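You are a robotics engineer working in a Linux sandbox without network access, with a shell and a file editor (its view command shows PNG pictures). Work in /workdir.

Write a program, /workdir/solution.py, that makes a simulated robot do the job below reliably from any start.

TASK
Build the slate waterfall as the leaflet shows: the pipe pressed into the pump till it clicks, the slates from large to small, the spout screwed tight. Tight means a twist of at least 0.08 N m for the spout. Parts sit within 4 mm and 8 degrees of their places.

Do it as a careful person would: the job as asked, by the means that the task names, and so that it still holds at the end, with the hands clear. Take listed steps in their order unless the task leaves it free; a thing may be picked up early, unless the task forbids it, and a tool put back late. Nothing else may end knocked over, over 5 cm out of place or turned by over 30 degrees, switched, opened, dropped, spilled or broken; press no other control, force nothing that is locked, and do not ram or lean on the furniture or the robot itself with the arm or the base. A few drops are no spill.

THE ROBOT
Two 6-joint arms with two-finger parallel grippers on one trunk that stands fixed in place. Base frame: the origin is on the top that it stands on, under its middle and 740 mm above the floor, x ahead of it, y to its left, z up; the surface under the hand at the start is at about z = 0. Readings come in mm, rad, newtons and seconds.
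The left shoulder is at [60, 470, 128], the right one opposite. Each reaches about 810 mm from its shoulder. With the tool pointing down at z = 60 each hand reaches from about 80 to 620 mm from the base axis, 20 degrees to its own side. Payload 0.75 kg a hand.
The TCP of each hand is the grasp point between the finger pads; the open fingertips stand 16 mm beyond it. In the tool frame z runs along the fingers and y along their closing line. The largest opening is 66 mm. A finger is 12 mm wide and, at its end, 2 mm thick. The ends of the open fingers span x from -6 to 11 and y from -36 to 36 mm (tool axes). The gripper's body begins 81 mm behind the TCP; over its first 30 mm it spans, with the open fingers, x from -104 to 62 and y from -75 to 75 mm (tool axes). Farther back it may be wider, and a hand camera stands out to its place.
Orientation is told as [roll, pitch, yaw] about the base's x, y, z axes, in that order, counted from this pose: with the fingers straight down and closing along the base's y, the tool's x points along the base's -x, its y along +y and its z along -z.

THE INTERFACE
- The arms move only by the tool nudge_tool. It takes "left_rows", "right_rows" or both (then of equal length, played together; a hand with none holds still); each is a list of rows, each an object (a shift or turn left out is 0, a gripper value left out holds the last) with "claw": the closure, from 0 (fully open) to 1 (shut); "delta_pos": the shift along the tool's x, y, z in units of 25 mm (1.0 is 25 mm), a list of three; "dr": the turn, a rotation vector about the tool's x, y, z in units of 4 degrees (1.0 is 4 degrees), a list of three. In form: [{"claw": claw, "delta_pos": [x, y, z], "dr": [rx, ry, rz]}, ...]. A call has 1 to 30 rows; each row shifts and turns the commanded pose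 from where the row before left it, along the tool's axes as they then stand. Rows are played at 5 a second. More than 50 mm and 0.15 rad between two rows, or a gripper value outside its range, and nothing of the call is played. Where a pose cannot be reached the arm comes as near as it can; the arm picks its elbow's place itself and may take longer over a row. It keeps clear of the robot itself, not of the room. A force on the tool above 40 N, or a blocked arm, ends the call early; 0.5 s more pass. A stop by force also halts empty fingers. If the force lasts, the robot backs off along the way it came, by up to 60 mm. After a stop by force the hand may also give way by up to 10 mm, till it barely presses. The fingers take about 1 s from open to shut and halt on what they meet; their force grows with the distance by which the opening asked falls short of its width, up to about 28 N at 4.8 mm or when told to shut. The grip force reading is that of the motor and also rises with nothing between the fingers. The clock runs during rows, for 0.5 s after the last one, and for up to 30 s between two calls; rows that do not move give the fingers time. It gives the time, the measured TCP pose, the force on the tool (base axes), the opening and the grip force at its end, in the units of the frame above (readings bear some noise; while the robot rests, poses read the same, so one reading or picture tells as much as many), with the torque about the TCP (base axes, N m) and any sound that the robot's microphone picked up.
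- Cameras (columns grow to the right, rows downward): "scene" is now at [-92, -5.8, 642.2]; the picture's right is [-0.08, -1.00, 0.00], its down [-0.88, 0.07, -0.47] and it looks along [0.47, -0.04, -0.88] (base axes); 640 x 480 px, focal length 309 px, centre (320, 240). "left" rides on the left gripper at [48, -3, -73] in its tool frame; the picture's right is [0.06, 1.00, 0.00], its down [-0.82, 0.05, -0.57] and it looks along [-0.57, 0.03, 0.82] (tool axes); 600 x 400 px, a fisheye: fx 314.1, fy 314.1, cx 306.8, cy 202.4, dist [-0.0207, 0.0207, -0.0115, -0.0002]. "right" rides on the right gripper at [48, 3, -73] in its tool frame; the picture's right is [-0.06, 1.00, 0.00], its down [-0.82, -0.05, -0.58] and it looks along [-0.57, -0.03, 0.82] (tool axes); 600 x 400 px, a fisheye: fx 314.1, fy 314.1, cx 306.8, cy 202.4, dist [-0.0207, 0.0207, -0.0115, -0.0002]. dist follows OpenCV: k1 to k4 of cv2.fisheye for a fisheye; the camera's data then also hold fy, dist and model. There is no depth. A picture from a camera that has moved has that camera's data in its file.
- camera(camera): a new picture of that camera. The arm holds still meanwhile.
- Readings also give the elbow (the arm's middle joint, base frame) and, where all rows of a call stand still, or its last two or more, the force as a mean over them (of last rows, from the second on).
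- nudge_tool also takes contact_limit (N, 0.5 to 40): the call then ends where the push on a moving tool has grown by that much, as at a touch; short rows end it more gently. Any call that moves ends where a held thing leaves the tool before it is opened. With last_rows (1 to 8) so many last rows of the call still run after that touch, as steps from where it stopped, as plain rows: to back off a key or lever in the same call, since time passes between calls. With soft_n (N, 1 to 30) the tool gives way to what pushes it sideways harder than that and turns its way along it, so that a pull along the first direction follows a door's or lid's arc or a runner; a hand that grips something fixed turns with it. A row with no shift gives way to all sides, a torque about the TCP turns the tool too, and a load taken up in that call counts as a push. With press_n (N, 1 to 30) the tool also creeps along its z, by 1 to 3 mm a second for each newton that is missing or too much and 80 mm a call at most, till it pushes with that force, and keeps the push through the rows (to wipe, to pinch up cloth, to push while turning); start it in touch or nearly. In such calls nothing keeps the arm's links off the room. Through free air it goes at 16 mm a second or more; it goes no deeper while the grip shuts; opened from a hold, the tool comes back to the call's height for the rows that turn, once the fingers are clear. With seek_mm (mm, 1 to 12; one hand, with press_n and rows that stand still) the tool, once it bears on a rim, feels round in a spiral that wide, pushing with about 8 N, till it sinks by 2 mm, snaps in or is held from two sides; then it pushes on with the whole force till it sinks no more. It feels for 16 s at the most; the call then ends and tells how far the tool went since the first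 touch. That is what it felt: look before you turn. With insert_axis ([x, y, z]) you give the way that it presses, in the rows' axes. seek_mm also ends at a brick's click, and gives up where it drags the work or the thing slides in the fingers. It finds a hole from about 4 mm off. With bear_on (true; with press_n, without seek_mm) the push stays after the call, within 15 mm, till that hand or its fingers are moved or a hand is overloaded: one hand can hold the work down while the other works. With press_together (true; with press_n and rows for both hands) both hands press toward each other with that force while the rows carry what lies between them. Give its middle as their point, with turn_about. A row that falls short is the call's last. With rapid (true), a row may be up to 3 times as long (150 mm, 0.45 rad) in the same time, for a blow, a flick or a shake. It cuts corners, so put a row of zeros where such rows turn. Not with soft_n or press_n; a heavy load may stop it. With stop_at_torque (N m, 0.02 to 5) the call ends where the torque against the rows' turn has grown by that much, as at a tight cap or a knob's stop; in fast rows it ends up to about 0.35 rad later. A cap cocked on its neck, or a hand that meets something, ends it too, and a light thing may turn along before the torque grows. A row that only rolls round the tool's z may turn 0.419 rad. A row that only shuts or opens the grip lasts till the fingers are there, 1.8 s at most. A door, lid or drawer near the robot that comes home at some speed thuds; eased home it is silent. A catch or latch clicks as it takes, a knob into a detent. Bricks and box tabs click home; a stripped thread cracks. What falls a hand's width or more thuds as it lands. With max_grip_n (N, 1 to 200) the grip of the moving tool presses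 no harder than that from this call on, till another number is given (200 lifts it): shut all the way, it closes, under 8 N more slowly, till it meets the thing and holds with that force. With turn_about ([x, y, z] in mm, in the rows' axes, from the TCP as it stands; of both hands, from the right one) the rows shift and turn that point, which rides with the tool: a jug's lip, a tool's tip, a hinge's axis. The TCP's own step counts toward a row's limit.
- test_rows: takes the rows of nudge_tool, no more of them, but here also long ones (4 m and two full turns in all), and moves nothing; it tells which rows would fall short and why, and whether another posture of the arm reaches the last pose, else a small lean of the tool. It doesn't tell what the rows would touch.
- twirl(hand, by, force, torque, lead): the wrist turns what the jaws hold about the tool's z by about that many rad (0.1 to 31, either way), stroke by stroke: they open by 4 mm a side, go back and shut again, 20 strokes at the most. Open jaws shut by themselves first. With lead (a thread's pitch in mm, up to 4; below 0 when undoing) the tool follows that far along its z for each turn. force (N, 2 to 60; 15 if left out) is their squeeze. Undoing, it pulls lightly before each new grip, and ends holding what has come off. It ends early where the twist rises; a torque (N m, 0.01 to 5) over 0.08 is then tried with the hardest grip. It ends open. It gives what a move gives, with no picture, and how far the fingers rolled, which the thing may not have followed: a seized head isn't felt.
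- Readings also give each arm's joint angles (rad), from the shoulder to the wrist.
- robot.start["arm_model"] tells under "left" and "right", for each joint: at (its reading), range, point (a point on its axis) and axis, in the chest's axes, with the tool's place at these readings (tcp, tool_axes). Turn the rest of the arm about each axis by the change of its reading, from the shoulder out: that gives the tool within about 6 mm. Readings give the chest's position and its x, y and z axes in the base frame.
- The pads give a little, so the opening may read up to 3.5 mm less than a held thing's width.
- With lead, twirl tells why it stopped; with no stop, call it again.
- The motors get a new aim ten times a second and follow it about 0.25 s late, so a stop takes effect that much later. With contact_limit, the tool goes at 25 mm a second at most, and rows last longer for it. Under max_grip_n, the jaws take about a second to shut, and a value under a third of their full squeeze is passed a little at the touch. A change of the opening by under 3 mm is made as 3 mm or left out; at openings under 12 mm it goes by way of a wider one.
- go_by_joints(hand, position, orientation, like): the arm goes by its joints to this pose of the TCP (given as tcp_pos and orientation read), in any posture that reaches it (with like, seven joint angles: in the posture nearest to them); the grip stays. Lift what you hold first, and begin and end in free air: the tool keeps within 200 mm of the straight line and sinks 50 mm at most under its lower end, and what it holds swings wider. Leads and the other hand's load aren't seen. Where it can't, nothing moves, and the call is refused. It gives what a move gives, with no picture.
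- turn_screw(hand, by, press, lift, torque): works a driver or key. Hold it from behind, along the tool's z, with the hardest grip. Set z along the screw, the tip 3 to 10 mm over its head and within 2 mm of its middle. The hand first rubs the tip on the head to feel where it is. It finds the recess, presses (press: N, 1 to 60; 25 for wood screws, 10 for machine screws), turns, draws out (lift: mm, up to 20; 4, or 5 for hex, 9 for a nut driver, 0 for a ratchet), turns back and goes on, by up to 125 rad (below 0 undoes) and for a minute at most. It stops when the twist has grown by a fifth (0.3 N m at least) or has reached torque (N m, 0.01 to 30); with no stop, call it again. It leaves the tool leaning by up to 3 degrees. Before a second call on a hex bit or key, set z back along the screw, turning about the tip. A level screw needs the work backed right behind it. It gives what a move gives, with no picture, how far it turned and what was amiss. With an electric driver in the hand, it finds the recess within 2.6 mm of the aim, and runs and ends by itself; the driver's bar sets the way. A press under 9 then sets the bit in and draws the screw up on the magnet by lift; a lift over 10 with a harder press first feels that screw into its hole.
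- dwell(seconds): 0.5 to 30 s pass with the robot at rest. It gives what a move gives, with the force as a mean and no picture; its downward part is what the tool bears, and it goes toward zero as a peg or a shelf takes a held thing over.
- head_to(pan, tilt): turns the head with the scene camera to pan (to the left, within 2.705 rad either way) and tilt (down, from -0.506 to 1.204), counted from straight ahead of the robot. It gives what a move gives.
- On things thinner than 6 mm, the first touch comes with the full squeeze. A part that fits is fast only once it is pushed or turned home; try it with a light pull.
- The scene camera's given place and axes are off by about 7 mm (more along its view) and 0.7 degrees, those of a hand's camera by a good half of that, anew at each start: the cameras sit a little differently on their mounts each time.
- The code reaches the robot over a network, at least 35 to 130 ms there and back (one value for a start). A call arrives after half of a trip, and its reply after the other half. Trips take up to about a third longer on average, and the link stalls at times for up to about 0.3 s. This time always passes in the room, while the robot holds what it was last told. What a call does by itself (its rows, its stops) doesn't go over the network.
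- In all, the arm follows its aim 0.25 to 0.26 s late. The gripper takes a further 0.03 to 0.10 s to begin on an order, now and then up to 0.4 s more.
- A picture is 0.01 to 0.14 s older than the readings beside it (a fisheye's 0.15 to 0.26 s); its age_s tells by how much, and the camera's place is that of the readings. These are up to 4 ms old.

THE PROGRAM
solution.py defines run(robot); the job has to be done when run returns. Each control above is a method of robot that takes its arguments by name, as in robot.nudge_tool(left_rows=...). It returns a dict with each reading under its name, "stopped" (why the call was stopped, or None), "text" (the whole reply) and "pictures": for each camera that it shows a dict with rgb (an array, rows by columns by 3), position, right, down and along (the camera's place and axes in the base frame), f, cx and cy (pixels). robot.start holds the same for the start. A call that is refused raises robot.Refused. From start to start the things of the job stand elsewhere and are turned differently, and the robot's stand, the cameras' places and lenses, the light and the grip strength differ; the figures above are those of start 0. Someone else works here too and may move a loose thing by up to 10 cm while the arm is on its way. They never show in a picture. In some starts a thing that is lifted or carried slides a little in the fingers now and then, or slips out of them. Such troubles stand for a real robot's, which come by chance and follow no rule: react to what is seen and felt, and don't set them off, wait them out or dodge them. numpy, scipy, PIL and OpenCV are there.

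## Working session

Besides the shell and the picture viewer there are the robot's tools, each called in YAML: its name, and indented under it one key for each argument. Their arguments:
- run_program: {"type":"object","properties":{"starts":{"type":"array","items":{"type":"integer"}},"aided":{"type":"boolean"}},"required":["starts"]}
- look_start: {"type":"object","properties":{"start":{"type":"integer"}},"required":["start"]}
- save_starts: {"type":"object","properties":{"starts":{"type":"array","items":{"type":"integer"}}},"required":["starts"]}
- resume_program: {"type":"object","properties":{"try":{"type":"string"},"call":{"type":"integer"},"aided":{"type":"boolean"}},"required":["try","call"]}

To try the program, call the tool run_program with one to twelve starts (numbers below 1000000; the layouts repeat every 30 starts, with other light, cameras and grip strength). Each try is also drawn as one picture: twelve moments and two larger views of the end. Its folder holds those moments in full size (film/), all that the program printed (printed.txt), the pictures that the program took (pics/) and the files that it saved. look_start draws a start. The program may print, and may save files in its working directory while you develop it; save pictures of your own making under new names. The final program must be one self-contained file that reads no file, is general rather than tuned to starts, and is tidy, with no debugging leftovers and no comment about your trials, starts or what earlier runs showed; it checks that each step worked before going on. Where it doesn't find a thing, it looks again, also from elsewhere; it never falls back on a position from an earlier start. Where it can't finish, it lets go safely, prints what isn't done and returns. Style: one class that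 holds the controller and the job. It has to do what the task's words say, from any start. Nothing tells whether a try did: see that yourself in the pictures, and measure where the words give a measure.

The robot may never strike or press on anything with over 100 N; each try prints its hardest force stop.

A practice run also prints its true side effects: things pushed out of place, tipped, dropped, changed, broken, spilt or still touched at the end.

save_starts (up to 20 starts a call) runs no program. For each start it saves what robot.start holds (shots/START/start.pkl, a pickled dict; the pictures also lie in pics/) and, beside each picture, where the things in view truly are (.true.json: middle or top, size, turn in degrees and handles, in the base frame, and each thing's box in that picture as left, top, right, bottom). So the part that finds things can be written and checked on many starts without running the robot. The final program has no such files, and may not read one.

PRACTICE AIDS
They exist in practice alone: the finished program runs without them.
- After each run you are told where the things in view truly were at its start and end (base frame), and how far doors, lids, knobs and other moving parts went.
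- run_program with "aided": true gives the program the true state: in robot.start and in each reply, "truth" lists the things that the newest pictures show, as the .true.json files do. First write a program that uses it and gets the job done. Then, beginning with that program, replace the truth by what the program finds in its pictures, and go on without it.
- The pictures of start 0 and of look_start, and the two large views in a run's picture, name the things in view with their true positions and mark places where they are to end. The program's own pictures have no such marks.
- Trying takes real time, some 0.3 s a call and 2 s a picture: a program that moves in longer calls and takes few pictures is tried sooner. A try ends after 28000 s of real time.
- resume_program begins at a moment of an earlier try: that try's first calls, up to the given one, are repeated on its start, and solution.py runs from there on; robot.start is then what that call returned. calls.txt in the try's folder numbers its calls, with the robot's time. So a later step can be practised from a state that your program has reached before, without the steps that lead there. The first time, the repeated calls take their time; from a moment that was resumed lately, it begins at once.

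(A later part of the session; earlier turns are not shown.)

```bash
cd /workdir; sed -n 830,1369p src/g_job.py
```

```text
    def check_hold(self, hand, free=True):
        """Sees that the part is still in the fingers, and how it lies there. Most likely it has stayed or slid
        along its height; where it hangs `free`, a shift or a swing can be seen too. The pipe's swing looks much
        like a slide, so it is also tried from the pose in which the pipe was gripped."""
        arm = self.arms[hand]
        held, shape = arm.held, SHAPES.get(f"held {arm.held.kind}", SHAPES[arm.held.kind])
        view = self.picture(hand)
        if arm.opening < held.width - 5:
            raise RuntimeError(f"the {held.kind} has slipped out of the fingers")
        tool, screens, usual = self.tool(hand), self.screens(), held.support or 0.75
        loose = np.array([2, 2, 2, 0.05, 0.05, 0 if shape.round else 0.05])
        firm = loose * (0, 1, 1, 1, 0, 0) if held.kind in ("pipe", "spacer", "spout") else loose

        def fitted(pose, spread, reaches=(10, 7, 5, 3, 2, 2)):
            return fit([view], shape, tool @ pose, spread, reaches, screens)

        best = fitted(held.pose, firm) if held.support is None else fitted(held.pose, 0.03 * firm, (2, 2))
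        enough, shown = np.clip(best.support + 0.3, 0.5, usual - 0.15), 0.6 * best.seen
        slid = [held.pose @ sink for sink in SINKS]
        turned = [swing @ held.pose for swing in SWINGS] + [held.pose @ shift for shift in SHIFTS] if free else []
        for starts, spread, margin in (slid, firm, 0.08), (turned, loose, 0.15):
            rivals = [fitted(start, spread) for start in starts if best.support < usual - 0.15]
            better = [rival for rival in rivals
                      if rival.seen > shown and rival.support > max(best.support + margin, enough)]
            best = max(better, key=lambda result: result.support, default=best)
        if free and held.kind == "pipe" and best.support < 0.85:
            swung = max((fitted(swing @ inverse(held.grip.pose), loose) for swing in SWINGS),
                        key=lambda result: result.support)
            best = swung if swung.support > max(best.support, fitted(held.pose, firm).support, 0.73) + 0.12 else best
        if best.support > min(enough, usual - 0.2):
            held.pose, held.support = inverse(tool) @ best.pose, np.clip(best.support, 0.7, 0.9)
        held.askew = best.support < 0.35 or norm(to_rotvec((held.pose @ held.grip.pose)[:3, :3])) > 0.2
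        return view

    def held_pose(self, hand):
        return self.tool(hand) @ self.arms[hand].held.pose

    def rise(self, hand, height):
        self.slide(hand, shifted(self.tool(hand), height * UP))

    def let_go(self, hand, thing, top):
        """Opens the fingers a little and draws the hand straight up, till it is as if the thing hung at `top`."""
        arm, height = self.arms[hand], self.held_pose(hand)[2, 3]
        self.open_round(hand, self.tool(hand), arm.held.grip, thing)
        arm.held = None
        self.rise(hand, top - height)

    # ------------------------------------------------------------ setting down

    def regard_as(self, hand, kind):
        """Gives the held part the frame in which it is to be set down."""
        held = self.arms[hand].held
        held.pose = held.pose @ SHAPES[held.kind].lay @ inverse(SHAPES[kind].lay)
        held.grip, held.kind = rolled(held.grip, held.kind, kind), kind

    def carry(self, hand, pose):
        arm = self.arms[hand]
        if not self.travel(hand, self.joints_for(hand, pose @ inverse(arm.held.pose))):
            raise RuntimeError(f"the {hand} arm finds no way with the {arm.held.kind}")
        self.begin_steering(hand)
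        return self.check_hold(hand)

    def check_guide(self, hand, view, guide):
        """Sees that the basin is still there, and corrects the pose of what the held part is to go on or into,
        if enough of them shows past that part."""
        held = boxes_of(Record(kind=self.arms[hand].held.kind, pose=self.held_pose(hand)))
        for thing in self.basin, guide:
            shape = SHAPES[thing.kind]
            spread = [1, 1, 0.5, 0, 0, 0 if shape.round else 0.01]
            result = fit([view], shape, thing.pose, spread, (6, 4, 3, 2, 2), self.screens(thing) + held)
            if len(result.matches[0].agree) > 60 and result.support < 0.15 and thing is self.basin:
                self.lose_basin("the basin has been moved")
            if len(result.matches[0].agree) > 25 and result.support > 0.55 and thing is guide:
                guide.pose = result.pose

    def steer_held(self, hand, pose, held_up=math.inf):
        held = self.arms[hand].held
        return self.steer(hand, pose @ inverse(held.pose), held.pose[:3, 3], held_up)

    def lower(self, hand, course, heights):
        """Lowers the held part through these heights along `course`, which gives its pose at each.
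        Tells whether it has come to bear on something."""
        arm, least = self.arms[hand], math.inf
        for height in heights:
            least = min(least + 0.5, arm.force[2])
            behind = self.steer_held(hand, course(height))[2]
            if behind > max(2.2, 6 - 0.75 * (arm.force[2] - least)):
                return True
        return False

    def enter(self, hand, course, step):
        """Taps the held part lightly on its guide's opening, a little aside each time, till it sinks in.
        The pipe has to sink further to count as in, since its foot may be higher than it is thought to be."""
        ledge, sunk = step.entry, 8.5 if step.kind == "pipe" else 3.5
        for offset in TAP_OFFSETS[:8 if step.kind == "pipe" else None] @ turn(2, yaw_of(self.tool(hand))).T:
            for rise in (5, 2):
                self.steer_held(hand, shifted(course(ledge + rise), offset))
            for depth, needed in ((2, 0.8), (4.5, 2.2), (7, 4.3), (9.5, 6.8), (12, 8.5)):
                self.steer_held(hand, shifted(course(ledge - depth), offset), held_up=1.2)
                height = self.held_pose(hand)[2, 3]
                if height < max(ledge - sunk, step.rest + 1.5):
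                    return True
                if height > ledge - needed:
                    break
            if step.kind == "pipe":
                self.steer_held(hand, course(step.entry + 8))
                self.sight_foot(hand, 0.8 * (height - step.entry))
            else:
                ledge = np.clip(height, step.entry - 2.5, step.entry + 2.5)
        return False

    def sight_foot(self, hand, excess):
        """One picture can't tell whether the pipe has slid or swung in the fingers. Once a touch has told by how
        much its foot was thought too high, a picture gives the swing."""
        held, view = self.arms[hand].held, self.picture(hand)
        tool = self.tool(hand)
        starts = [tool @ held.pose @ make_pose((0, 0, 43 - excess), turn(1, angle)) @ upright(0, 0, -43)
                  for angle in (0, 0.04, -0.04, 0.08, -0.08, -0.027 * excess, -0.04 * excess)]
        result = self.best_fit([view], SHAPES["held pipe"], held, starts, [0, 1, 0, 0.03, 0.05, 0])
        if result.support > 0.6:
            held.pose = inverse(tool) @ result.pose

    def insert(self, hand, step, goal):
        """Takes the held part from just over its guide down till it bears on its seat. Tells whether it got there."""
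        def course(height):
            pose = shifted(goal, (height - goal[2, 3]) * UP)
            return self.on_pipe(pose) if step.guide == "pipe" else pose

        if self.lower(hand, course, step.entry + np.array([24, 18, 13, 9, 6])) or not self.enter(hand, course, step):
            return False
        heights = np.r_[np.arange(step.entry - 12, step.rest + 3, -5),
                        np.arange(step.rest + 1, step.place[2, 3] - 12, -3)]
        borne = self.lower(hand, course, heights[heights < self.held_pose(hand)[2, 3]])
        if step.kind == "deck" and not self.seated(hand, step):
            borne = self.ease_in(hand, step, nearest_stance("deck", self.basin.pose @ step.place, goal))
        if not self.seated(hand, step):
            self.check_hold(hand, free=False)
        return borne and self.seated(hand, step) or step.kind == "pipe" and self.clicked

    def seated(self, hand, step):
        pose = self.held_pose(hand)
        return step.place[2, 3] - 3 < pose[2, 3] < step.rest + 2.5 and tilt_of(pose) < 0.06

    def ease_in(self, hand, step, goal):
        """Lifts the deck off the basin's rim and lowers it again, a bit aside and turned each time, till it is in."""
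        heights = step.rest + np.arange(15, -7, -3)
        for count, offset in enumerate(TAP_OFFSETS[:12]):
            pose = goal @ upright(*offset[:2], -goal[2, 3], 0.004 * math.sqrt(count) * math.sin(1.7 * count))
            self.steer_held(hand, shifted(pose, (step.rest + 19) * UP))
            if count % 4 == 0:
                self.check_hold(hand)
            if self.lower(hand, lambda height: shifted(pose, height * UP), heights) and self.seated(hand, step):
                return True
        return False

    def place(self, hand, step):
        """Sets the held part in its place, upright however it lay, and lets go of it."""
        arm, top = self.arms[hand], self.hover_height(step)
        self.regard_as(hand, step.kind)
        goal = self.best_place(hand, step, arm.held.grip)[1]
        view = self.carry(hand, shifted(goal, (top - goal[2, 3]) * UP))
        for attempt in range(3):
            if self.held_pose(hand)[2, 3] > step.entry + 45 or attempt:
                self.slide(hand, shifted(goal, (step.entry + 30 - goal[2, 3]) * UP) @ inverse(arm.held.pose))
                view = self.check_hold(hand)
            if arm.held.askew:
                raise RuntimeError(f"the {step.kind} lies askew in the fingers")
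            self.check_guide(hand, view, self.part(step.guide))
            goal = nearest_stance(step.kind, self.goal(step), goal)
            if self.insert(hand, step, goal):
                self.built.append(Record(kind=step.kind, pose=goal, step=step))
                self.sort_hints()
                self.let_go(hand, self.built[-1], top)
                return
            self.rise(hand, step.entry + 30 - self.held_pose(hand)[2, 3])
            self.begin_steering(hand)
        raise RuntimeError(f"the {step.kind} doesn't go into its place")

    def put_down(self, hand, pose):
        """Sets the held part on the table, or the pipe into its stand, where it becomes a loose thing."""
        def course(height):
            return shifted(pose, height * UP)

        held = self.arms[hand].held
        self.carry(hand, course(TRAVEL_HEIGHT))
        self.slide(hand, course(60 if held.kind == "pipe" else 30) @ inverse(held.pose))
        if held.kind != "pipe":
            self.lower(hand, course, [20, 12, 6, 2, -1, -4, -7])
        elif self.insert(hand, INTO_STAND, pose):
            self.stands = []
        else:
            raise RuntimeError("the pipe doesn't go back into its stand")
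        there = self.held_pose(hand)
        if there[2, 3] > 12:
            raise RuntimeError(f"something is in the way of the {held.kind}")
        there = upright(*there[:2, 3], INTO_STAND.rest if held.kind == "pipe" else 0, yaw_of(there))
        self.hints.append(Record(kind=held.kind.removeprefix("leaning "), pose=there, score=2.0))
        self.sort_hints()
        self.let_go(hand, self.hints[-1], TRAVEL_HEIGHT)

    def set_aside(self, hand):
        """Frees a hand of what it holds."""
        held = self.arms[hand].held
        if held.kind == "pipe" and self.stands:
            return self.put_down(hand, self.stands[0].pose)
        options = [self.best_pick(hand, there, held.grip)
                   for spot in self.free_spots(held, [held.kind]) for there in spot]
        cost, pose = min(options, key=lambda option: option[0] + self.random.uniform(), default=(math.inf, None))
        if cost == math.inf:
            raise RuntimeError(f"there is no room to put the {held.kind} down")
        self.put_down(hand, pose)

    # ------------------------------------------------------------ the pipe's click and the spout's thread

    def press_home(self, pipe):
        """Takes the pipe by its stud, so that the fingertips bear on its shoulder, and pushes, harder each time,
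        till it clicks."""
        top = pipe.pose[2, 3] + 60
        plan = self.plan_regrip(pipe, "stud", top)
        hand, arm = plan.hand, self.arms[plan.hand]
        self.approach(pipe, plan, top)
        self.shut(hand, plan.grip, "pipe")
        start = self.tool(hand)
        for force in PUSHES:
            rest = self.joints_for(hand, shifted(start, (self.tool(hand) - start)[2, 3] * UP))
            if not self.clicked and rest is not None:
                give = force * thrust(hand, rest, PAD)
                firm = rest + lead(hand, rest, way_of(give)) + give
                self.play(hand, [*np.linspace(arm.aim, firm, 6)[1:], firm, firm])
        self.play(hand, list(np.linspace(arm.aim, arm.q + lead(hand, arm.q), 4)[1:]))
        self.set_opening(hand, plan.grip.width + 16)
        self.rise(hand, 60)

    def plan_stroke(self, hand, axis):
        """The cost and the tool poses, a step apart, of a stroke that turns the spout in, with the fingers
        as upright as the arm's reach allows while its elbow stays bent."""
        outward = math.atan2(*(axis - SHOULDER[hand][:2])[::-1])
        boxes, balls = self.obstacles(*self.built), hand_balls(41)
        for bend, lean, steps in itertools.product((0.75, 0.55, 0.35), STROKE_LEANS, (30, 24, 18, 15, 12)):
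            height = PIPE_SHOULDER + 4.3 + 5 * math.cos(lean) + 6 * math.sin(lean)
            poses = [make_pose((*axis, height), tool_axes(outward - k * STROKE_STEP, lean))
                     @ upright(-5 * math.sin(lean), 0, -11) for k in range(-steps, steps + 1)]
            path = [self.joints_for(hand, shifted(pose, rise * UP)) for pose in poses[::STRIDE] for rise in (0, 8)]
            if all(q is not None and q[2] > bend for q in path) and self.clearance(hand, path, boxes, balls).min() > 8:
                return 10 * (lean + 1 - bend), poses
        return math.inf, None

    def swing(self, hand, poses, first, last):
        """Takes the open fingers round the spout from one of these poses to another, a little raised."""
        indices = np.linspace(first, last, abs(last - first) // STRIDE + 2).round().astype(int)
        self.sweep(hand, [self.joints_for(hand, shifted(poses[index], 5 * UP)) for index in indices], 1.2)

    def stroke(self, hand, poses, grip=None, friction=0.0):
        """Goes through the poses with open fingers, or with the spout in the grip till it resists; the steps are
        short where it may. Gives the twist at each step, and the index of the last pose."""
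        held_up = -math.inf if grip else math.inf
        for rise in (2, 0, 0, 0):
            if abs(self.steer(hand, shifted(poses[0], rise * UP), PAD, held_up)[2]) < 1.3 and not rise:
                break
        if grip:
            self.shut(hand, grip, "spout")
        twists, index = [], 0
        while index < len(poses) - 1:
            wary = grip and (index < STRIDE or max(twists[-2:]) > 0.06)
            index = min(index + (1 if wary else STRIDE), len(poses) - 1)
            miss = self.steer(hand, poses[index], PAD, held_up)
            twists.append(self.arms[hand].twist - friction)
            if grip and (resists(twists) or norm(miss[:2]) > 2.2):
                break
        if grip:
            self.set_opening(hand, grip.width + 16)
        return twists, index

    def tighten(self, spout):
        """Screws the spout down stroke by stroke. The wrist's own friction is felt first, with open fingers.
        The spout is tight when a fresh grip meets the full twist at once."""
        top = spout.pose[2, 3] + 52
        costs = {hand: self.plan_stroke(hand, self.basin.pose[:2, 3])[0] for hand in HANDS}
        plan = self.plan_regrip(spout, "spout", top, place=lambda hand, grip: (costs[hand], None))
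        hand, grip = plan.hand, plan.grip
        entry = self.approach(spout, plan, top) @ grip.pose
        aside = spout.pose[:2, 3] - self.basin.pose[:2, 3]
        poses = self.plan_stroke(hand, self.basin.pose[:2, 3] + aside / max(1, norm(aside)))[1]
        if poses is None:
            raise RuntimeError("the spout is too far away to be turned")
        middle = len(poses) // 2
        self.slide(hand, shifted(poses[middle], 5 * UP), 0.4)
        self.swing(hand, poses, middle, 0)
        twists, index = self.stroke(hand, poses)
        friction = np.median(twists)
        for _ in range(math.ceil(MOST_TURN / STROKE_STEP / index)):
            self.swing(hand, poses, index, 0)
            self.rezero(hand)
            twists, index = self.stroke(hand, poses, grip, friction)
            if index <= 2 * STRIDE and max(twists) > 0.12:
                self.tight = True
                break
        self.swing(hand, poses, index, middle)
        self.slide(hand, shifted(entry, 5 * UP), 0.4)
        self.rise(hand, 50)
        self.part("pipe").pose = self.goal(self.part("pipe").step)

    @staticmethod
    def is_down(spout):
        return spout.pose[2, 3] < spout.step.place[2, 3] + 1.5

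    def leans(self, spout):
        """Whether the spout stands too far aside to stay so or, while it is up, for the strokes to draw it in."""
        return spout.seen and apart(spout, self.basin) > (3 if self.is_down(spout) else 5.5)

    def straighten(self, spout):
        """Sets a leaning pipe upright: takes the spout where it is and brings it over the basin's middle.
        A spout that is down is turned back a little on the way, which frees the pump in its seat."""
        top = spout.pose[2, 3] + 52
        plan = self.plan_regrip(spout, "spout", top)
        start = self.approach(spout, plan, top)
        way, push = (self.basin.pose - start)[:3, 3] * (1, 1, 0), np.zeros(3)
        self.shut(plan.hand, plan.grip, "spout")
        for count in range(1, 9):
            yaw = min(count, STRIDE) * STROKE_STEP * (1 if self.is_down(spout) else -1)
            pose = shifted(start, min((count - 1) / 5, 1) * way + push) @ upright(0, 0, 0, yaw)
            lag = -push - self.steer(plan.hand, pose @ plan.grip.pose, PAD, -math.inf)
            push = np.clip(push + 0.5 * lag * (1, 1, 0), -4, 4)
        self.steer(plan.hand, self.tool(plan.hand), PAD, -math.inf)
        self.set_opening(plan.hand, plan.grip.width + 16)
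        self.rise(plan.hand, 50)
        self.tight = False
        self.part("pipe").pose = self.goal(self.part("pipe").step)

    def fasten(self, spout):
        """Screws the spout tight, with the pipe upright, and sees that it has come down on its seat."""
        for _ in range(2):
            if self.leans(spout):
                self.straighten(spout)
                self.review(spout)
        if not self.tight:
            self.tighten(spout)
        fault = self.review(spout)
        self.tight &= self.is_down(spout)
        if not self.tight or self.leans(spout):
            raise RuntimeError(f"the spout {fault or 'is loose, or leans'}")
        return fault

    def turn_back(self, slate):
        """Takes the top slate, which lies loose under the spout, by its sides and turns it to its place."""
        top = slate.pose[2, 3] + 60
        plan = self.plan_regrip(slate, slate.kind, top)
        goal = nearest_stance(slate.kind, self.goal(slate.step), plan.start)
        error = wrap(yaw_of(plan.start) - yaw_of(goal))
        start = yaw_of(self.approach(slate, plan, top)) - yaw_of(goal)
        self.shut(plan.hand, plan.grip, slate.kind)
        for yaw in np.linspace(start, start - error, 5)[1:]:
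            self.steer(plan.hand, goal @ upright(0, 0, 0, yaw) @ plan.grip.pose, PAD, -math.inf)
        self.open_round(plan.hand, self.tool(plan.hand), plan.grip, slate)
        self.rise(plan.hand, 60)

    # ------------------------------------------------------------ the steps

    def fetch(self, step):
        """Takes the step's part in a hand that can place it, by way of a spot on the table if need be."""
        for _ in range(5):
            thing = self.find(step.kind)
            plan = self.plan_direct(thing, step)
            direct = plan is not None and plan.cost < 7
            if not direct:
                relay = self.plan_relay(thing, step)
                direct = plan is not None and (relay is None or plan.cost < relay.cost + 2)
                plan = plan if direct else relay
            plan = plan or step.kind in SLATES and self.plan_drag(thing)
            if not plan:
                raise RuntimeError(f"no hand can take the {step.kind} to its place")
            if direct and self.sighted_by != plan.hand:
                self.inspect(plan.hand)
            if thing.views[0].hand != plan.hand and not self.confirm(plan.hand, thing):
                continue
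            plan.start = nearest_stance(thing.kind, thing.pose, plan.start)
            if not plan.grip.width:
                self.drag(thing, plan)
                continue
            self.pick(thing, plan)
            if direct:
                return plan.hand
            self.regard_as(plan.hand, plan.kind)
            self.put_down(plan.hand, plan.end)
        raise RuntimeError(f"the {step.kind} can't be brought to a hand")

    def review(self, thing):
        """Inspects a part at the top of the work, twice if need be. Tells what is amiss with it, or None."""
        for _ in range(2):
            self.inspect(self.sighted_by or self.nearer_hand(self.basin.pose[:3, 3]))
            miss = inverse(nearest_stance(thing.kind, self.goal(thing.step), thing.pose)) @ thing.pose
            proud = thing.step.rest - thing.step.place[2, 3] if thing.kind == "spout" and not self.tight else 0
            turned = abs(yaw_of(miss)) > 0.085 and not SHAPES[thing.kind].round
            aside = norm(miss[:2, 3]) > (6 if thing.step.guide == "pipe" and not self.tight else 3.5) + 2 * proud
            if thing.seen and not aside and not turned and miss[2, 3] < proud + 3:
                return None
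        return "sits off its place" if thing.seen else "isn't seen in its place"

    def landed(self, step):
        """Whether a part that has left the fingers over its place has come down there."""
        point, self.lost_at = self.lost_at, None
        if point is None or norm(point[:2] - self.goal(step)[:2, 3]) > 15:
            return False
        thing = Record(kind=step.kind, pose=self.goal(step), step=step, support=0)
        self.built.append(thing)
        try:
            self.inspect(self.sighted_by or self.nearer_hand(point))
        finally:
            if thing.support < 0.6:
                self.built.pop()
        self.sort_hints()
        return self.built[-1] is thing

    def complete(self, step):
        """Does what is left to do of a step."""
        if self.built[-1].step is not step and not self.landed(step):
            self.place(self.fetch(step), step)
        thing = self.built[-1]
        fault = self.review(thing)
        if fault and thing.seen and step.kind not in ("pipe", "spout"):
            top = self.hover_height(step)
            plan = self.plan_regrip(thing, step.kind, max(top, thing.pose[2, 3] + 52),
                                    place=lambda hand, grip: self.best_place(hand, step, grip))
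            self.pick(thing, plan, top)
            self.place(plan.hand, step)
            fault = self.review(self.built[-1])
        if step.kind == "pipe" and not self.clicked:
            self.press_home(thing)
            if not self.clicked:
                raise RuntimeError("the pipe hasn't clicked")
            fault = self.review(thing)
        if step.kind == "spout":
            fault = self.fasten(thing)
        if fault:
            self.remarks.append(f"the {step.kind} {fault}")

    def align(self, slate):
        """Sees whether the tightening has turned the top slate, and turns it back if so."""
        fault = self.review(slate)
        if fault and slate.seen:
            self.turn_back(slate)
            fault = self.review(slate)
        if fault:
            raise RuntimeError(f"the {slate.kind} {fault}")

    def retreat(self, hand):
        """Draws a hand up till it is in free air; toward its shoulder too, where it can't go straight up."""
        arm = self.arms[hand]
        for _ in range(9):
            if self.clearance(hand, arm.q, self.screens() + GUARDS, self.balls(hand), CLUTTER_HEIGHT)[0] < 12:
                q = self.joints_for(hand, shifted(self.tool(hand), 30 * UP))
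                self.sweep(hand, [arm.q - (0, 0.06, 0, 0, 0, 0) if q is None else q], 0.7)
        arm.aim = arm.q
        self.rezero(hand)

    def recover(self):
        """Brings the hands up into free air and frees them. A part that has left the fingers is looked for
        below them, where it may also lie on its side."""
        self.refuted, dropped = [], {}
        for hand, arm in self.arms.items():
            if arm.held and arm.opening < arm.held.width - 5:
                dropped[standing(arm.held.kind)] = self.lost_at = self.held_pose(hand)[:3, 3] * (1, 1, 0)
                arm.held = None
            if not arm.parked:
                if arm.held is None:
                    self.set_opening(hand, arm.opening + 12)
                self.retreat(hand)
        if self.basin_lost:
            self.survey()
        for hand, arm in self.arms.items():
            if arm.held:
                self.set_aside(hand)
                self.sighted_by = None
        for kind, point in dropped.items():
            region = np.clip(point[:2] + [[-250], [250]], *TABLE)
            self.regions.update({fallen: region for fallen in FALLEN if standing(fallen) == kind})
            self.scan(point, kind)

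    def persist(self, action, *arguments):
        """Does something, and after trouble tries again, a few times."""
        self.setbacks = []
        for attempt in range(ATTEMPTS):
            try:
                if attempt:
                    self.recover()
                return action(*arguments)
            except Exception:
                self.setbacks.append(self.plan)
                if attempt == ATTEMPTS - 1:
                    raise

    def begin(self):
        """Measures the basin, and the pipe, which stands in the way of whatever is taken near it."""
        if self.basin_lost:
            self.survey()
        self.inspect(self.nearer_hand(self.basin.pose[:3, 3]))
        self.find("pipe")

    def give_up(self, hand):
        """Lowers what can't be put down properly till it touches something, and lets go of it there."""
        arm, start = self.arms[hand], self.held_pose(hand)
            self.begin_steering(hand)
            self.lower(hand, lambda height: shifted(start, (height - start[2, 3]) * UP),
                       np.arange(start[2, 3], -10, -4))
        arm.held = None
        self.set_opening(hand, arm.opening + 16)
        self.retreat(hand)

    def withdraw(self):
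        """Frees the hands and takes them to their rests."""
        self.basin_lost = False
            self.recover()
        for hand in HANDS:
            if self.arms[hand].held:
                self.give_up(hand)
            self.park(hand)

    def build(self):
        """Does the leaflet's steps in their order, takes the hands clear and tells what isn't done."""
        left = list(STEPS)
        try:
            self.persist(self.begin)
            while left:
                self.persist(self.complete, left[0])
                left.pop(0)
            self.persist(self.align, self.part(SLATES[-1]))
        except Exception as trouble:
            self.remarks += [str(trouble), *(f"not done: {step.kind}" for step in left)]
        try:
            self.persist(self.withdraw)
        except Exception as trouble:
            self.remarks.append(f"the hands aren't clear: {trouble}")
        print("\n".join(self.remarks) or "The waterfall is built.")


def run(robot):
    Builder(robot).build()
```

```bash
cd /workdir; cat src/c_parts.py src/d_find.py
```

```text
# ---------------------------------------------------------------- the kit
# A part's frame has its origin under its middle and x along its length.

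def level(outline, z):
    return np.c_[outline, np.broadcast_to(z, len(outline))]


def make_shape(size, colour, patch, edges, profile=(), middle=None, tint=None, matt=True, shade=(-2, 2), details=(),
               leafy=False, rough=0.0):
    """`colour` is the part's redness and blueness beside the table's, and `shade` the range of its brightness.
    `patch` holds points of that colour; the fringe round the part holds points that lack it.
    `details` are edges that show only from close by. The symmetry is the number of yaws at which it looks the same."""
    outline = circle(size[0] + 16, count=12) if profile else loop(rectangle(size[0] + 14, size[1] + 14), 0)[::4, :2]
    return Record(size=size, colours=np.float32(colour).reshape(-1, 2), shade=shade, patch=patch,
                  fringe=level(outline, patch[:, 2].mean()), edges=np.vstack(edges), details=details, rough=rough,
                  profile=profile, round=bool(profile), symmetry=24 if profile else 2, lay=np.eye(4),
                  middle=size[2] if middle is None else middle, tint=None if tint is None else np.array(tint),
                  matt=matt, leafy=leafy)


def make_fallen(shape, height, slope=0.0, spin=0.0, edges=(), profile=(), patch=None, symmetry=1):
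    """A part as it lies on its side, with its middle at this height and x toward its top.
    More of its edges and profile may show then."""
    lay = make_pose(height * UP, turn(1, math.pi / 2 - slope)) @ upright(0, 0, -shape.size[2] / 2, spin)
    fallen = make_shape(tuple(np.abs(lay[:3, :3].round()) @ shape.size), shape.colours,
                        apply(lay, shape.patch) if patch is None else patch, [shape.edges, *edges], middle=height,
                        matt=False, leafy=shape.leafy, rough=shape.rough)
    fallen.lay, fallen.profile, fallen.symmetry = lay, [*shape.profile, *profile], symmetry
    return fallen


def frame_points(length, width, z):
    return loop(rectangle(length, width), z)[::3, :3]


def make_slate(rank, covered=False):
    """A slate's lower edge stands in for its hole where that is covered."""
    length, width = 124 - 18 * rank, 56 - 4 * rank
    patch = level(np.vstack([oval(length * share, width * share)[::6] for share in (0.5, 0.8)]), 10)
    second = loop(oval(length - 1, width - 0.5), 0.5, -1, rough=0.8) if covered else hole(circle(13.6), 9.3)
    return make_shape((length, width, 10), SLATE_COLOURS[rank], patch,
                      [loop(oval(length - 1.5, width - 1), 9.5, rough=0.8), second], shade=(-1.1, 0.6))


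def make_pipe(lowest, middle, foot=(), rough=0.0):
    """The pipe as it shows above the height `lowest`."""
    joints = np.linspace(lowest, 146, 5)
    profile = [(5.85, low, 5.85, high) for low, high in zip(joints, joints[1:])] + [(3.8, 149, 3.8, 157)]
    return make_shape((12, 12, 158), (0.23, -0.53), level(np.zeros((12, 2)), np.linspace(65, 150, 12)),
                      [loop(circle(6.6), 157.8, rough=0.4), *foot], profile, middle, matt=False, rough=rough)


def make_cup(foot):
    patch = level(np.vstack([circle(10, count=6), circle(22, count=12)]), 52)
    return make_shape((38, 38, 66), (-0.58, -0.8), patch, [loop(circle(38), 38), hole(circle(34.5), 38), foot],
                      [(14, 0, 17, 25), (19, 29, 19, 37)], middle=37, matt=False, leafy=True)


def make_spacer(*bore):
    patch = np.vstack([level(circle(19, count=8), z) for z in (8, 14)])
    return make_shape((24, 24, 14), [(0.36, -0.22), (0.24, -0.45)], patch,
                      [loop(circle(23.8), 14), *bore, loop(circle(24), 0, -1, rough=0.7)], [(12, 0, 12, 14)])


def make_leaflet():
    """Its origin is the middle of the sheet's foot; the sheet leans back toward x."""
    edges = loop(rectangle(303, 426) + (151.5, 0), 0, rough=2.5)
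    edges[:, :12] = (edges[:, :12].reshape(-1, 4, 3) @ LEAFLET_TILT.T * [[1], [1], [1], [0]]).reshape(-1, 12)
    patch, fringe = ((frame_points(303 + extra, 426 + extra, 0) + (151.5, 0, 0)) @ LEAFLET_TILT.T
                     for extra in (-14, 40))
    shape = make_shape((100, 100, 263), (-0.18, 0.23), patch, [edges], middle=0, shade=(0.25, 2))
    shape.fringe = fringe
    return shape


LEAFLET_TILT = turn(1, math.radians(-60))
LEAFLET_CORNERS = np.array([(x, y, z) for x, z in ((8, 15), (152, 263), (152, 0)) for y in (-215, 215)])
SLATES = ("largest slate", "large slate", "middle slate", "small slate", "smallest slate")
SLATE_COLOURS = ((-0.26, 0.32), (-0.14, 0.34), (-0.28, 0.22), (-0.2, 0.26), (-0.24, 0.32))
CUP_HOLES = ((78, 46), (-78, -46))
DECK_DOTS = [(x, y) for x in range(-90, 91, 20) for y in range(-60, 61, 20)
             if norm(np.array([(0, 0), *CUP_HOLES]) - (x, y)).min() > 25]
SHAPES = {
    "leaflet": make_leaflet(),
    "basin": make_shape((220, 160, 56), (-0.7, 0.28), frame_points(205, 145, 50),
                        [box_edges(220, 160, 56), hole(rectangle(210, 150), 56)], tint=(-1, 0.6, 0.4)),
    "pump": make_shape((40, 32, 34), (-0.18, 0.23), frame_points(30, 22, 34),
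                       [box_edges(40, 32, 34), hole(circle(13), 34)], shade=(-1.6, 0.3)),
    "jacket": make_shape((58, 50, 26), (-0.76, 0.6), frame_points(50, 42, 26),
                         [box_edges(58, 50, 26), hole(rectangle(42, 34), 26)]),
    "pipe": make_pipe(30, 12),
    "held pipe": make_pipe(3, 43, [loop(circle(11.7), 2, -1)] * 2, rough=0.5),
    "built pipe": make_pipe(18, 0),
    "stand": make_shape((44, 44, 30), (-0.16, 0.14), frame_points(32, 32, 30), [box_edges(44, 44, 30)],
                        matt=False),
    "deck": make_shape((208, 148, 21), (-0.16, 0.14), np.vstack([frame_points(90, 70, 6), frame_points(192, 132, 6)]),
                       [loop(rectangle(208, 148), 6), loop(circle(27.2), 21.2), hole(circle(13.3), 21.4),
                        *(hole(circle(35, centre), 6) for centre in CUP_HOLES)], middle=6, shade=(-0.4, 0.9),
                       details=[hole(circle(4, dot), 6)[::3] for dot in DECK_DOTS]),
    "cup": make_cup(loop(circle(28), 0, -1, rough=0.5)),
    "built cup": make_cup(loop(circle(38), 29.5, -1, rough=0.5)),
    "spacer": make_spacer(hole(circle(14.4), 14)),
    "held spacer": make_spacer(),
    "spout": make_shape((25, 25, 29), (0.14, -0.55), level(circle(16, count=12), 13),
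                        [loop(circle(14), 29), hole(circle(7.5), 29), loop(circle(25), 11.5, rough=0.4),
                         loop(circle(25), 0, -1, rough=0.7)], [(12.5, 0, 12.5, 11.5)], middle=20, matt=False),
    **{name: make_slate(rank) for rank, name in enumerate(SLATES)},
    "built smallest slate": make_slate(4, covered=True),
}
FALLEN = {"fallen pipe": make_fallen(SHAPES["held pipe"], 6, patch=frame_points(140, 7, 6)),
          "fallen cup": make_fallen(SHAPES["cup"], 19), "tipped cup": make_fallen(SHAPES["cup"], 20, slope=0.19),
          "fallen spacer": make_fallen(SHAPES["spacer"], 12, edges=[loop(circle(14.4)[::-1], 0, -1)], symmetry=2),
          **{name: make_fallen(SHAPES["spout"], height, slope, edges=[loop(circle(8.5)[::-1], 0, -1)],
                               profile=[(6.3, 16, 5, 23)])
             for name, height, slope in (("fallen spout", 12.5, 0), ("tipped spout", 11, -0.3))},
          "fallen pump": make_fallen(SHAPES["pump"], 16, spin=math.pi / 2, patch=frame_points(24, 30, 32)),
          "tipped pump": make_fallen(SHAPES["pump"], 20, patch=frame_points(24, 22, 40)),
          "upturned pump": make_fallen(SHAPES["pump"], 17, -math.pi / 2, patch=frame_points(30, 22, 34), symmetry=2)}
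# A leaning spout is one that is set down nearly upright; it settles on its foot.
SHAPES.update({**FALLEN, "leaning spout": make_fallen(SHAPES["spout"], 17.5, slope=1.27)})
KIT = {"pump": 1, "jacket": 1, "pipe": 1, "deck": 1, "cup": 2, "spacer": 4, "spout": 1,
       **{name: 1 for name in SLATES}}


def make_step(kind, z, entry, guide, xy=(0, 0), yaw=0, proud=0.0):
    """A part's place in the basin's frame, the height at which it meets its guide, and that guide.
    The hand lowers it to `rest`; it sinks, or is pressed or screwed down, for the last `proud` mm."""
    return Record(kind=kind, place=upright(*xy, z, math.radians(yaw)), entry=entry, guide=guide, rest=z + proud)


PIPE_FOOT = 26
PIPE_SHOULDER = PIPE_FOOT + 148
PIPE_TOP = PIPE_FOOT + 158
STEPS = [make_step("pump", 6, 12, "basin"), make_step("jacket", 12, 40, "pump"),
         make_step("pipe", PIPE_FOOT, 40, "pump", proud=1.2), make_step("deck", 46, PIPE_SHOULDER, "pipe"),
         *(make_step("cup", 23, 52, "deck", xy, proud=10) for xy in CUP_HOLES),
         *(step for rank, yaw in enumerate((0, 60, 120, 20)) for step in (
             make_step(SLATES[rank], 67 + 24 * rank, PIPE_SHOULDER, "pipe", yaw=yaw),
             make_step("spacer", 77 + 24 * rank, PIPE_SHOULDER, "pipe"))),
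         make_step(SLATES[4], 163, PIPE_SHOULDER, "pipe", yaw=90), make_step("spout", 175, PIPE_TOP, "pipe", proud=5)]
INTO_STAND = make_step("pipe", 5, 30, "stand")


def make_hold(tip, depth, ways, squeeze=200, leans=(24, 30, 38, 18, 10, 0, 46, -12, -24)):
    """How a part is gripped: the fingertips' height above its foot, how far up the pads it is held, the force,
    and the hand's leans. Each of the `ways` is the hand's heading (degrees from the part's length), the width
    between the fingers, and perhaps the x and y at which they grip, if not at the part's middle."""
    return Record(tip=tip, depth=depth, ways=ways, squeeze=squeeze, leans=leans)


HOLDS = {"pump": make_hold(14, 9, [(0, 32), (90, 40)]), "jacket": make_hold(7, 9, [(0, 50)], squeeze=9),
         "pipe": make_hold(31, 12, [(0, 12)], leans=(41,)),
         "stud": make_hold(150.5, 4, [(0, 8)], leans=(0, 10, 18, 26, 34, -12)),
         "deck": make_hold(9, 6, [(heading, 28) for heading in range(0, 180, 15)], leans=(41,)),
         "cup": make_hold(22, 10.5, [(0, 38)], squeeze=15), "spacer": make_hold(2.5, 6, [(0, 24)]),
         "spout": make_hold(1.5, 5, [(0, 25)]),
         **{name: make_hold(1.5, 4.5, [(0, SHAPES[name].size[1])]) for name in SLATES},
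         **{name: make_hold(tip, depth, [(heading, SHAPES[name].size[1], x) for heading in (0, 180)], squeeze,
                            leans=(-44, -38, -24, 0, 24, 38, 46))
            for name, (tip, depth, x, squeeze) in zip([*FALLEN, "leaning spout"], (
                (0.8, 3.5, -36, 200), (8.5, 10.5, 0, 15), (9.5, 10.5, 0, 15), (4.7, 6, 2.5, 200), (5.5, 5, -6, 200),
                (6, 5, -6, 200), (7, 9, 0, 200), (11, 9, 0, 200), (8, 9, 0, 200), (4, 5, -2, 200)))}}
# What it is reckoned to cost to go on from a pump that has yet to be turned up on the table.
DETOURS = {"fallen pump": 15, "tipped pump": 15, "upturned pump": 30}
# Holds that only do for moving a part out of a tight spot: the jacket by a wall, a fallen pump crosswise,
# a slate askew or by its hole.
ASKEW = ([(12, 60)], [(20, 59)], [(30, 59)], [(25, 52), (45, 58)], [(35, 46), (65, 51), (90, 52)])
MAKESHIFTS = {"jacket": make_hold(11, 9, [(0, 8, 0, 21), (0, 8, 0, -21), (90, 8, 25, 0), (90, 8, -25, 0)], squeeze=9),
              **{name: make_hold(12, 9, [(90, SHAPES[name].size[0]), (-90, SHAPES[name].size[0])]) for name in DETOURS},
              **{name: make_hold(1.5, 4.5, [(side * heading, width) for heading, width in ways for side in (1, -1)])
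                 for name, ways in zip(SLATES, ASKEW)}}
HOOK = make_hold(6.3, 6, [(heading, 0) for heading in range(0, 180, 15)], leans=(38, 30, 46))


def make_grip(hold, lean, heading, width, x=0, y=0):
    """One way to hold a part; its pose is the tool's in the part's frame."""
    slant = math.radians(lean)
    axes = tool_axes(math.radians(heading), slant)
    height = hold.tip + hold.depth * math.cos(slant) + max(5.5 * math.sin(slant), -3.5 * math.sin(slant))
    return Record(pose=make_pose((x, y, height) - axes @ (2.5, 0, 16 - hold.depth), axes), lean=lean,
                  squeeze=hold.squeeze, width=width, cost=abs(lean - hold.leans[0]) / 40 + math.hypot(x, y) / 25)


def rolled(grip, kind, after):
    """The same grip in the frame that the part has once it lies, or stands, as the kind `after`."""
    return Record(**{**vars(grip), "pose": SHAPES[after].lay @ inverse(SHAPES[kind].lay) @ grip.pose})


def standing(kind):
    return kind if kind in KIT else kind.split()[-1]


def righter(kind):
    """What a fallen part is after a quarter turn toward standing."""
    return {"upturned pump": "tipped pump", "tipped spout": "leaning spout"}.get(kind, standing(kind))


def stances(kind, pose):
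    """The poses in which a part looks the same."""
    return [pose @ upright(0, 0, 0, yaw) for yaw in np.linspace(0, 2 * math.pi, SHAPES[kind].symmetry, endpoint=False)]


def nearest_stance(kind, pose, like):
    return min(stances(kind, pose), key=lambda stance: abs(wrap(yaw_of(stance) - yaw_of(like))))


# ---------------------------------------------------------------- finding parts on the table

TABLE = np.array([(-20.0, -660.0), (700.0, 780.0)])
MOST_CANDIDATES = 8


def table_grid(spacing, corners=TABLE):
    steps = [np.arange(low, high, spacing) for low, high in np.transpose(corners)]
    return level(np.stack(np.meshgrid(*steps), -1).reshape(-1, 2), 0)


def beside_table(view):
    """The picture's tones less those of the bare table."""
    uv = pixels(view, table_grid(8, [(-40, -600), (650, 650)]))
    seen = sample(view.tones, uv)[sample(view.free, uv) > 0.99]
    tan = seen[(seen[:, 1] > 0.05) & (seen[:, 2] < -0.03)]
    return view.tones - np.float32(np.median(tan, 0) if len(tan) > 20 else (4.8, 0.2, -0.3))


def likeness(contrast, shape):
    """For each pixel, how well (0 to 1) it has the shape's colour."""
    best = np.zeros(contrast.shape[:2], np.float32)
    for colour in shape.colours:
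        strength = float(norm(colour))
        along = contrast[..., 1:] @ colour / strength ** 2
        across = contrast[..., 1:] @ (colour[::-1] * np.float32([1, -1])) / strength
        hue = np.exp(-(across / (0.04 + 0.22 * strength * np.clip(along, 0.5, 1.5))) ** 2)
        best = np.maximum(best, np.clip(np.minimum(2 * along - 0.4, 5 - 2 * along), 0, 1) * hue)
    return best * ((contrast[..., 0] > shape.shade[0]) & (contrast[..., 0] < shape.shade[1]))


def colour_share(view, alike, points):
    """The mean likeness over the unhidden points (the last axis but one); little in view counts against it."""
    uv = pixels(view, points)
    shown = sample(view.free, uv)
    return (sample(alike, uv) * shown).sum(-1) / np.maximum(shown.sum(-1), 0.5 * shown.shape[-1])


def slide_spread(shape):
    return [4, 4, 0, 0, 0, 0 if shape.round else 0.08]


def detect(view, kind, corners):
    """Places where a part of this kind may stand, each with a score of its colour and its edges.
    In a hand's view, a glare is worth a check too."""
    shape, base = SHAPES[kind], upright(0, 0, 5 if kind == "pipe" else 0)
    alike = likeness(beside_table(view), shape)
    guide = np.maximum(alike, np.float32(0.7) * (view.rgb.max(-1) > 245)) if view.hand else alike
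    spacing = np.clip(shape.size[1] / 5, 4, 16)
    grid = table_grid(spacing, corners)
    yaws = np.radians([-8, 0, 8] if kind == "leaflet" else
                      np.arange(0, 360 / shape.symmetry, min(15, 60 * shape.size[1] / shape.size[0])))
    grid = grid[sample(cv2.dilate(blur(guide * view.free, 1), np.ones((9, 9))),
                       pixels(view, grid[:, None] + turn(2, yaws) @ shape.patch[0])).max(1) > 0.15]
    response = np.array([colour_share(view, guide, grid[:, None] + apply(upright(0, 0, 0, yaw), shape.patch)) -
                         colour_share(view, guide, grid[:, None] + apply(upright(0, 0, 0, yaw), shape.fringe)) * 0.6
                         for yaw in yaws])
    best, found = response.max(0, initial=0), []
    while len(found) < MOST_CANDIDATES and best.max(initial=0) > 0.2:
        at = best.argmax()
        best[norm(grid - grid[at]) < max(0.6 * shape.size[1], 20)] = 0
        pose = upright(*grid[at], yaws[response[:, at].argmax()]) @ base
        found.append(locate(view, kind, pose, 6 + 1.5 * spacing, 180 if kind in FALLEN else 12, alike))
    return sorted(found, key=lambda thing: -thing.score)


def locate(view, kind, pose, reach, swivel, alike, screens=()):
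    """The best fit of a part within `reach` mm and `swivel` degrees of a pose, with its score.
    Of the pipe, the stand is looked for first, and then the lean that the pipe has in it."""
    shape, backing = SHAPES[kind], 0.9 if kind in FALLEN else 1.0
    if kind == "pipe":
        stand = locate(view, "stand", upright(*pose[:2, 3]), reach + 16, 44,
                       likeness(beside_table(view), SHAPES["stand"]))
        pose, backing = upright(*stand.pose[:2, 3], 5), 0.4 + 0.6 * stand.support
        result, leaning = (fit([view], shape, start, [0.8, 0.8, 0, 0.01, 0.01, 0], screens=screens)
                           for start in (pose, search(view, shape, pose, 11, alike=alike, motion="lean")))
        result = leaning if leaning.support > result.support + 0.1 else result
    else:
        swivel = min(swivel, 176 / shape.symmetry)
        turns = (0,) if shape.round else np.radians(np.arange(-swivel, swivel + 1, 4))
        start = search(view, shape, pose, reach, turns, alike)
        result = fit([view], shape, start, slide_spread(shape), screens=screens)
    return Record(kind=kind, pose=result.pose, support=result.support, score=backing * rate(view, kind, result, alike))


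def rate(view, kind, result, alike):
    """How well (0 to 1) a fitted part agrees with the picture in edges and colour.
    From close by, clear edges are enough, since a glare may hide the colour."""
    shape = SHAPES[kind]
    colour = colour_share(view, alike, apply(result.pose, shape.patch))
    colour -= 0.5 * colour_share(view, alike, apply(result.pose, shape.fringe))
    edges = result.support * min(1, 0.5 + result.seen * 0.7) * (1.2 if shape.leafy and view.hand else 1)
    if view.hand and result.support * result.seen > 0.75:
        return edges
    return edges * np.clip((0.6 if view.hand else 0.35) + colour, 0, 1)


def pump_markings(view, pose):
    """How much speaks for (above 0) or against the pump's dark socket, and a striped side on top, at this pose."""
    def shades(points):
        uv = pixels(view, apply(pose, points))
        return np.log(sample(view.rgb, uv).mean(-1) + 5) if sample(view.free, uv).min() > 0.99 else None

    sight, evidence = apply(inverse(pose), view.pose[:3, 3]) - 34 * UP, 0.0
    rings = shades(np.array([level(circle(diameter, count=16), 34) for diameter in (5, 9, 19, 23)]))
    if rings is not None and sight[2] > 0.25 * norm(sight):
        evidence += np.clip(2 * (rings[2:].mean() - rings[:2].mean()) - 0.22, -0.2, 0.4)
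    stripes = shades(np.array([[(x, 16 * pose[2, 1], z) for x in np.linspace(-12, 12, 23)] for z in (12, 15, 18)]))
    if stripes is not None and abs(pose[2, 1]) > 0.9:
        evidence += np.clip(2 * np.abs(stripes.mean(0)[2:] - stripes.mean(0)[:-2]).mean() - 0.1, -0.1, 0.1)
    return evidence


def tell_face(views, pose, screens):
    """The pump is nearly a cube. Its edges and markings tell which face it lies on; gives that kind and its pose."""
    options = []
    for kind, yaw in itertools.product(["pump", *DETOURS], np.radians([0, 90, 180, 270])):
        shape, start, merit = SHAPES[kind], pose @ upright(0, 0, 0, yaw), 0
        for view in views:
            result = fit([view], shape, search(view, shape, start, 8, (-0.07, 0, 0.07)), [3, 3, 1.5, 0.01, 0.01, 0.05],
                         screens=screens)
            merit += result.support + 1.5 * pump_markings(view, result.pose @ shape.lay)
        options.append((merit, kind, upright(*result.pose[:2, 3], 0, yaw_of(result.pose))))
    _, kind, pose = max(options, key=lambda option: option[0])
    return kind, fit(views, SHAPES[kind], pose, slide_spread(SHAPES[kind]), (6, 4, 3, 2, 2), screens).pose


def gather(views, kind, corners=TABLE):
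    """Candidates from several views, each scored by all of the views that show its place."""
    found = [(view, hint) for view in views for hint in detect(view, kind, corners)]
    hints = []
    for _, hint in sorted(found, key=lambda pair: -pair[1].score):
        if all(apart(hint, other) > 20 for other in hints):
            scores = [max([other.score for source, other in found if source is view and apart(hint, other) <= 20],
                          default=0.2) for view in views if sample(view.free, pixels(view, hint.pose[:3, 3])) > 0.99]
            hints.append(Record(kind=kind, pose=hint.pose, score=(hint.score + np.mean(scores or [0.2])) / 2))
    return hints


def apart(thing, other):
    return norm(thing.pose[:2, 3] - other.pose[:2, 3])


def overlap(thing, other):
    """Whether the middle of one thing lies within, or right at, the other."""
    return any((np.abs(apply(inverse(a.pose), b.pose[:3, 3])[:2]) < np.array(SHAPES[a.kind].size[:2]) / 2 + 5).all()
               for a, b in ((thing, other), (other, thing)))


def clutter(view):
    """For each pixel, how unlike (0 to 1) the bare table round it is, in the light or in a shadow."""
    contrast = beside_table(view)
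    for _ in range(4):
        unlike = np.maximum(norm(contrast[..., 1:]) / 0.09 - 1, np.abs(contrast[..., 0] + 0.25) / 0.15 - 3.3)
        bare = np.dstack([view.free * (unlike < 0.5)] * 3)
        contrast = contrast - blur(contrast * bare, 20) / (blur(bare, 20) + 0.1)
    return np.clip(np.maximum(unlike, 5 * norm(edge_field(view, 1.0)) - 2.5), 0, 1) * view.free
```

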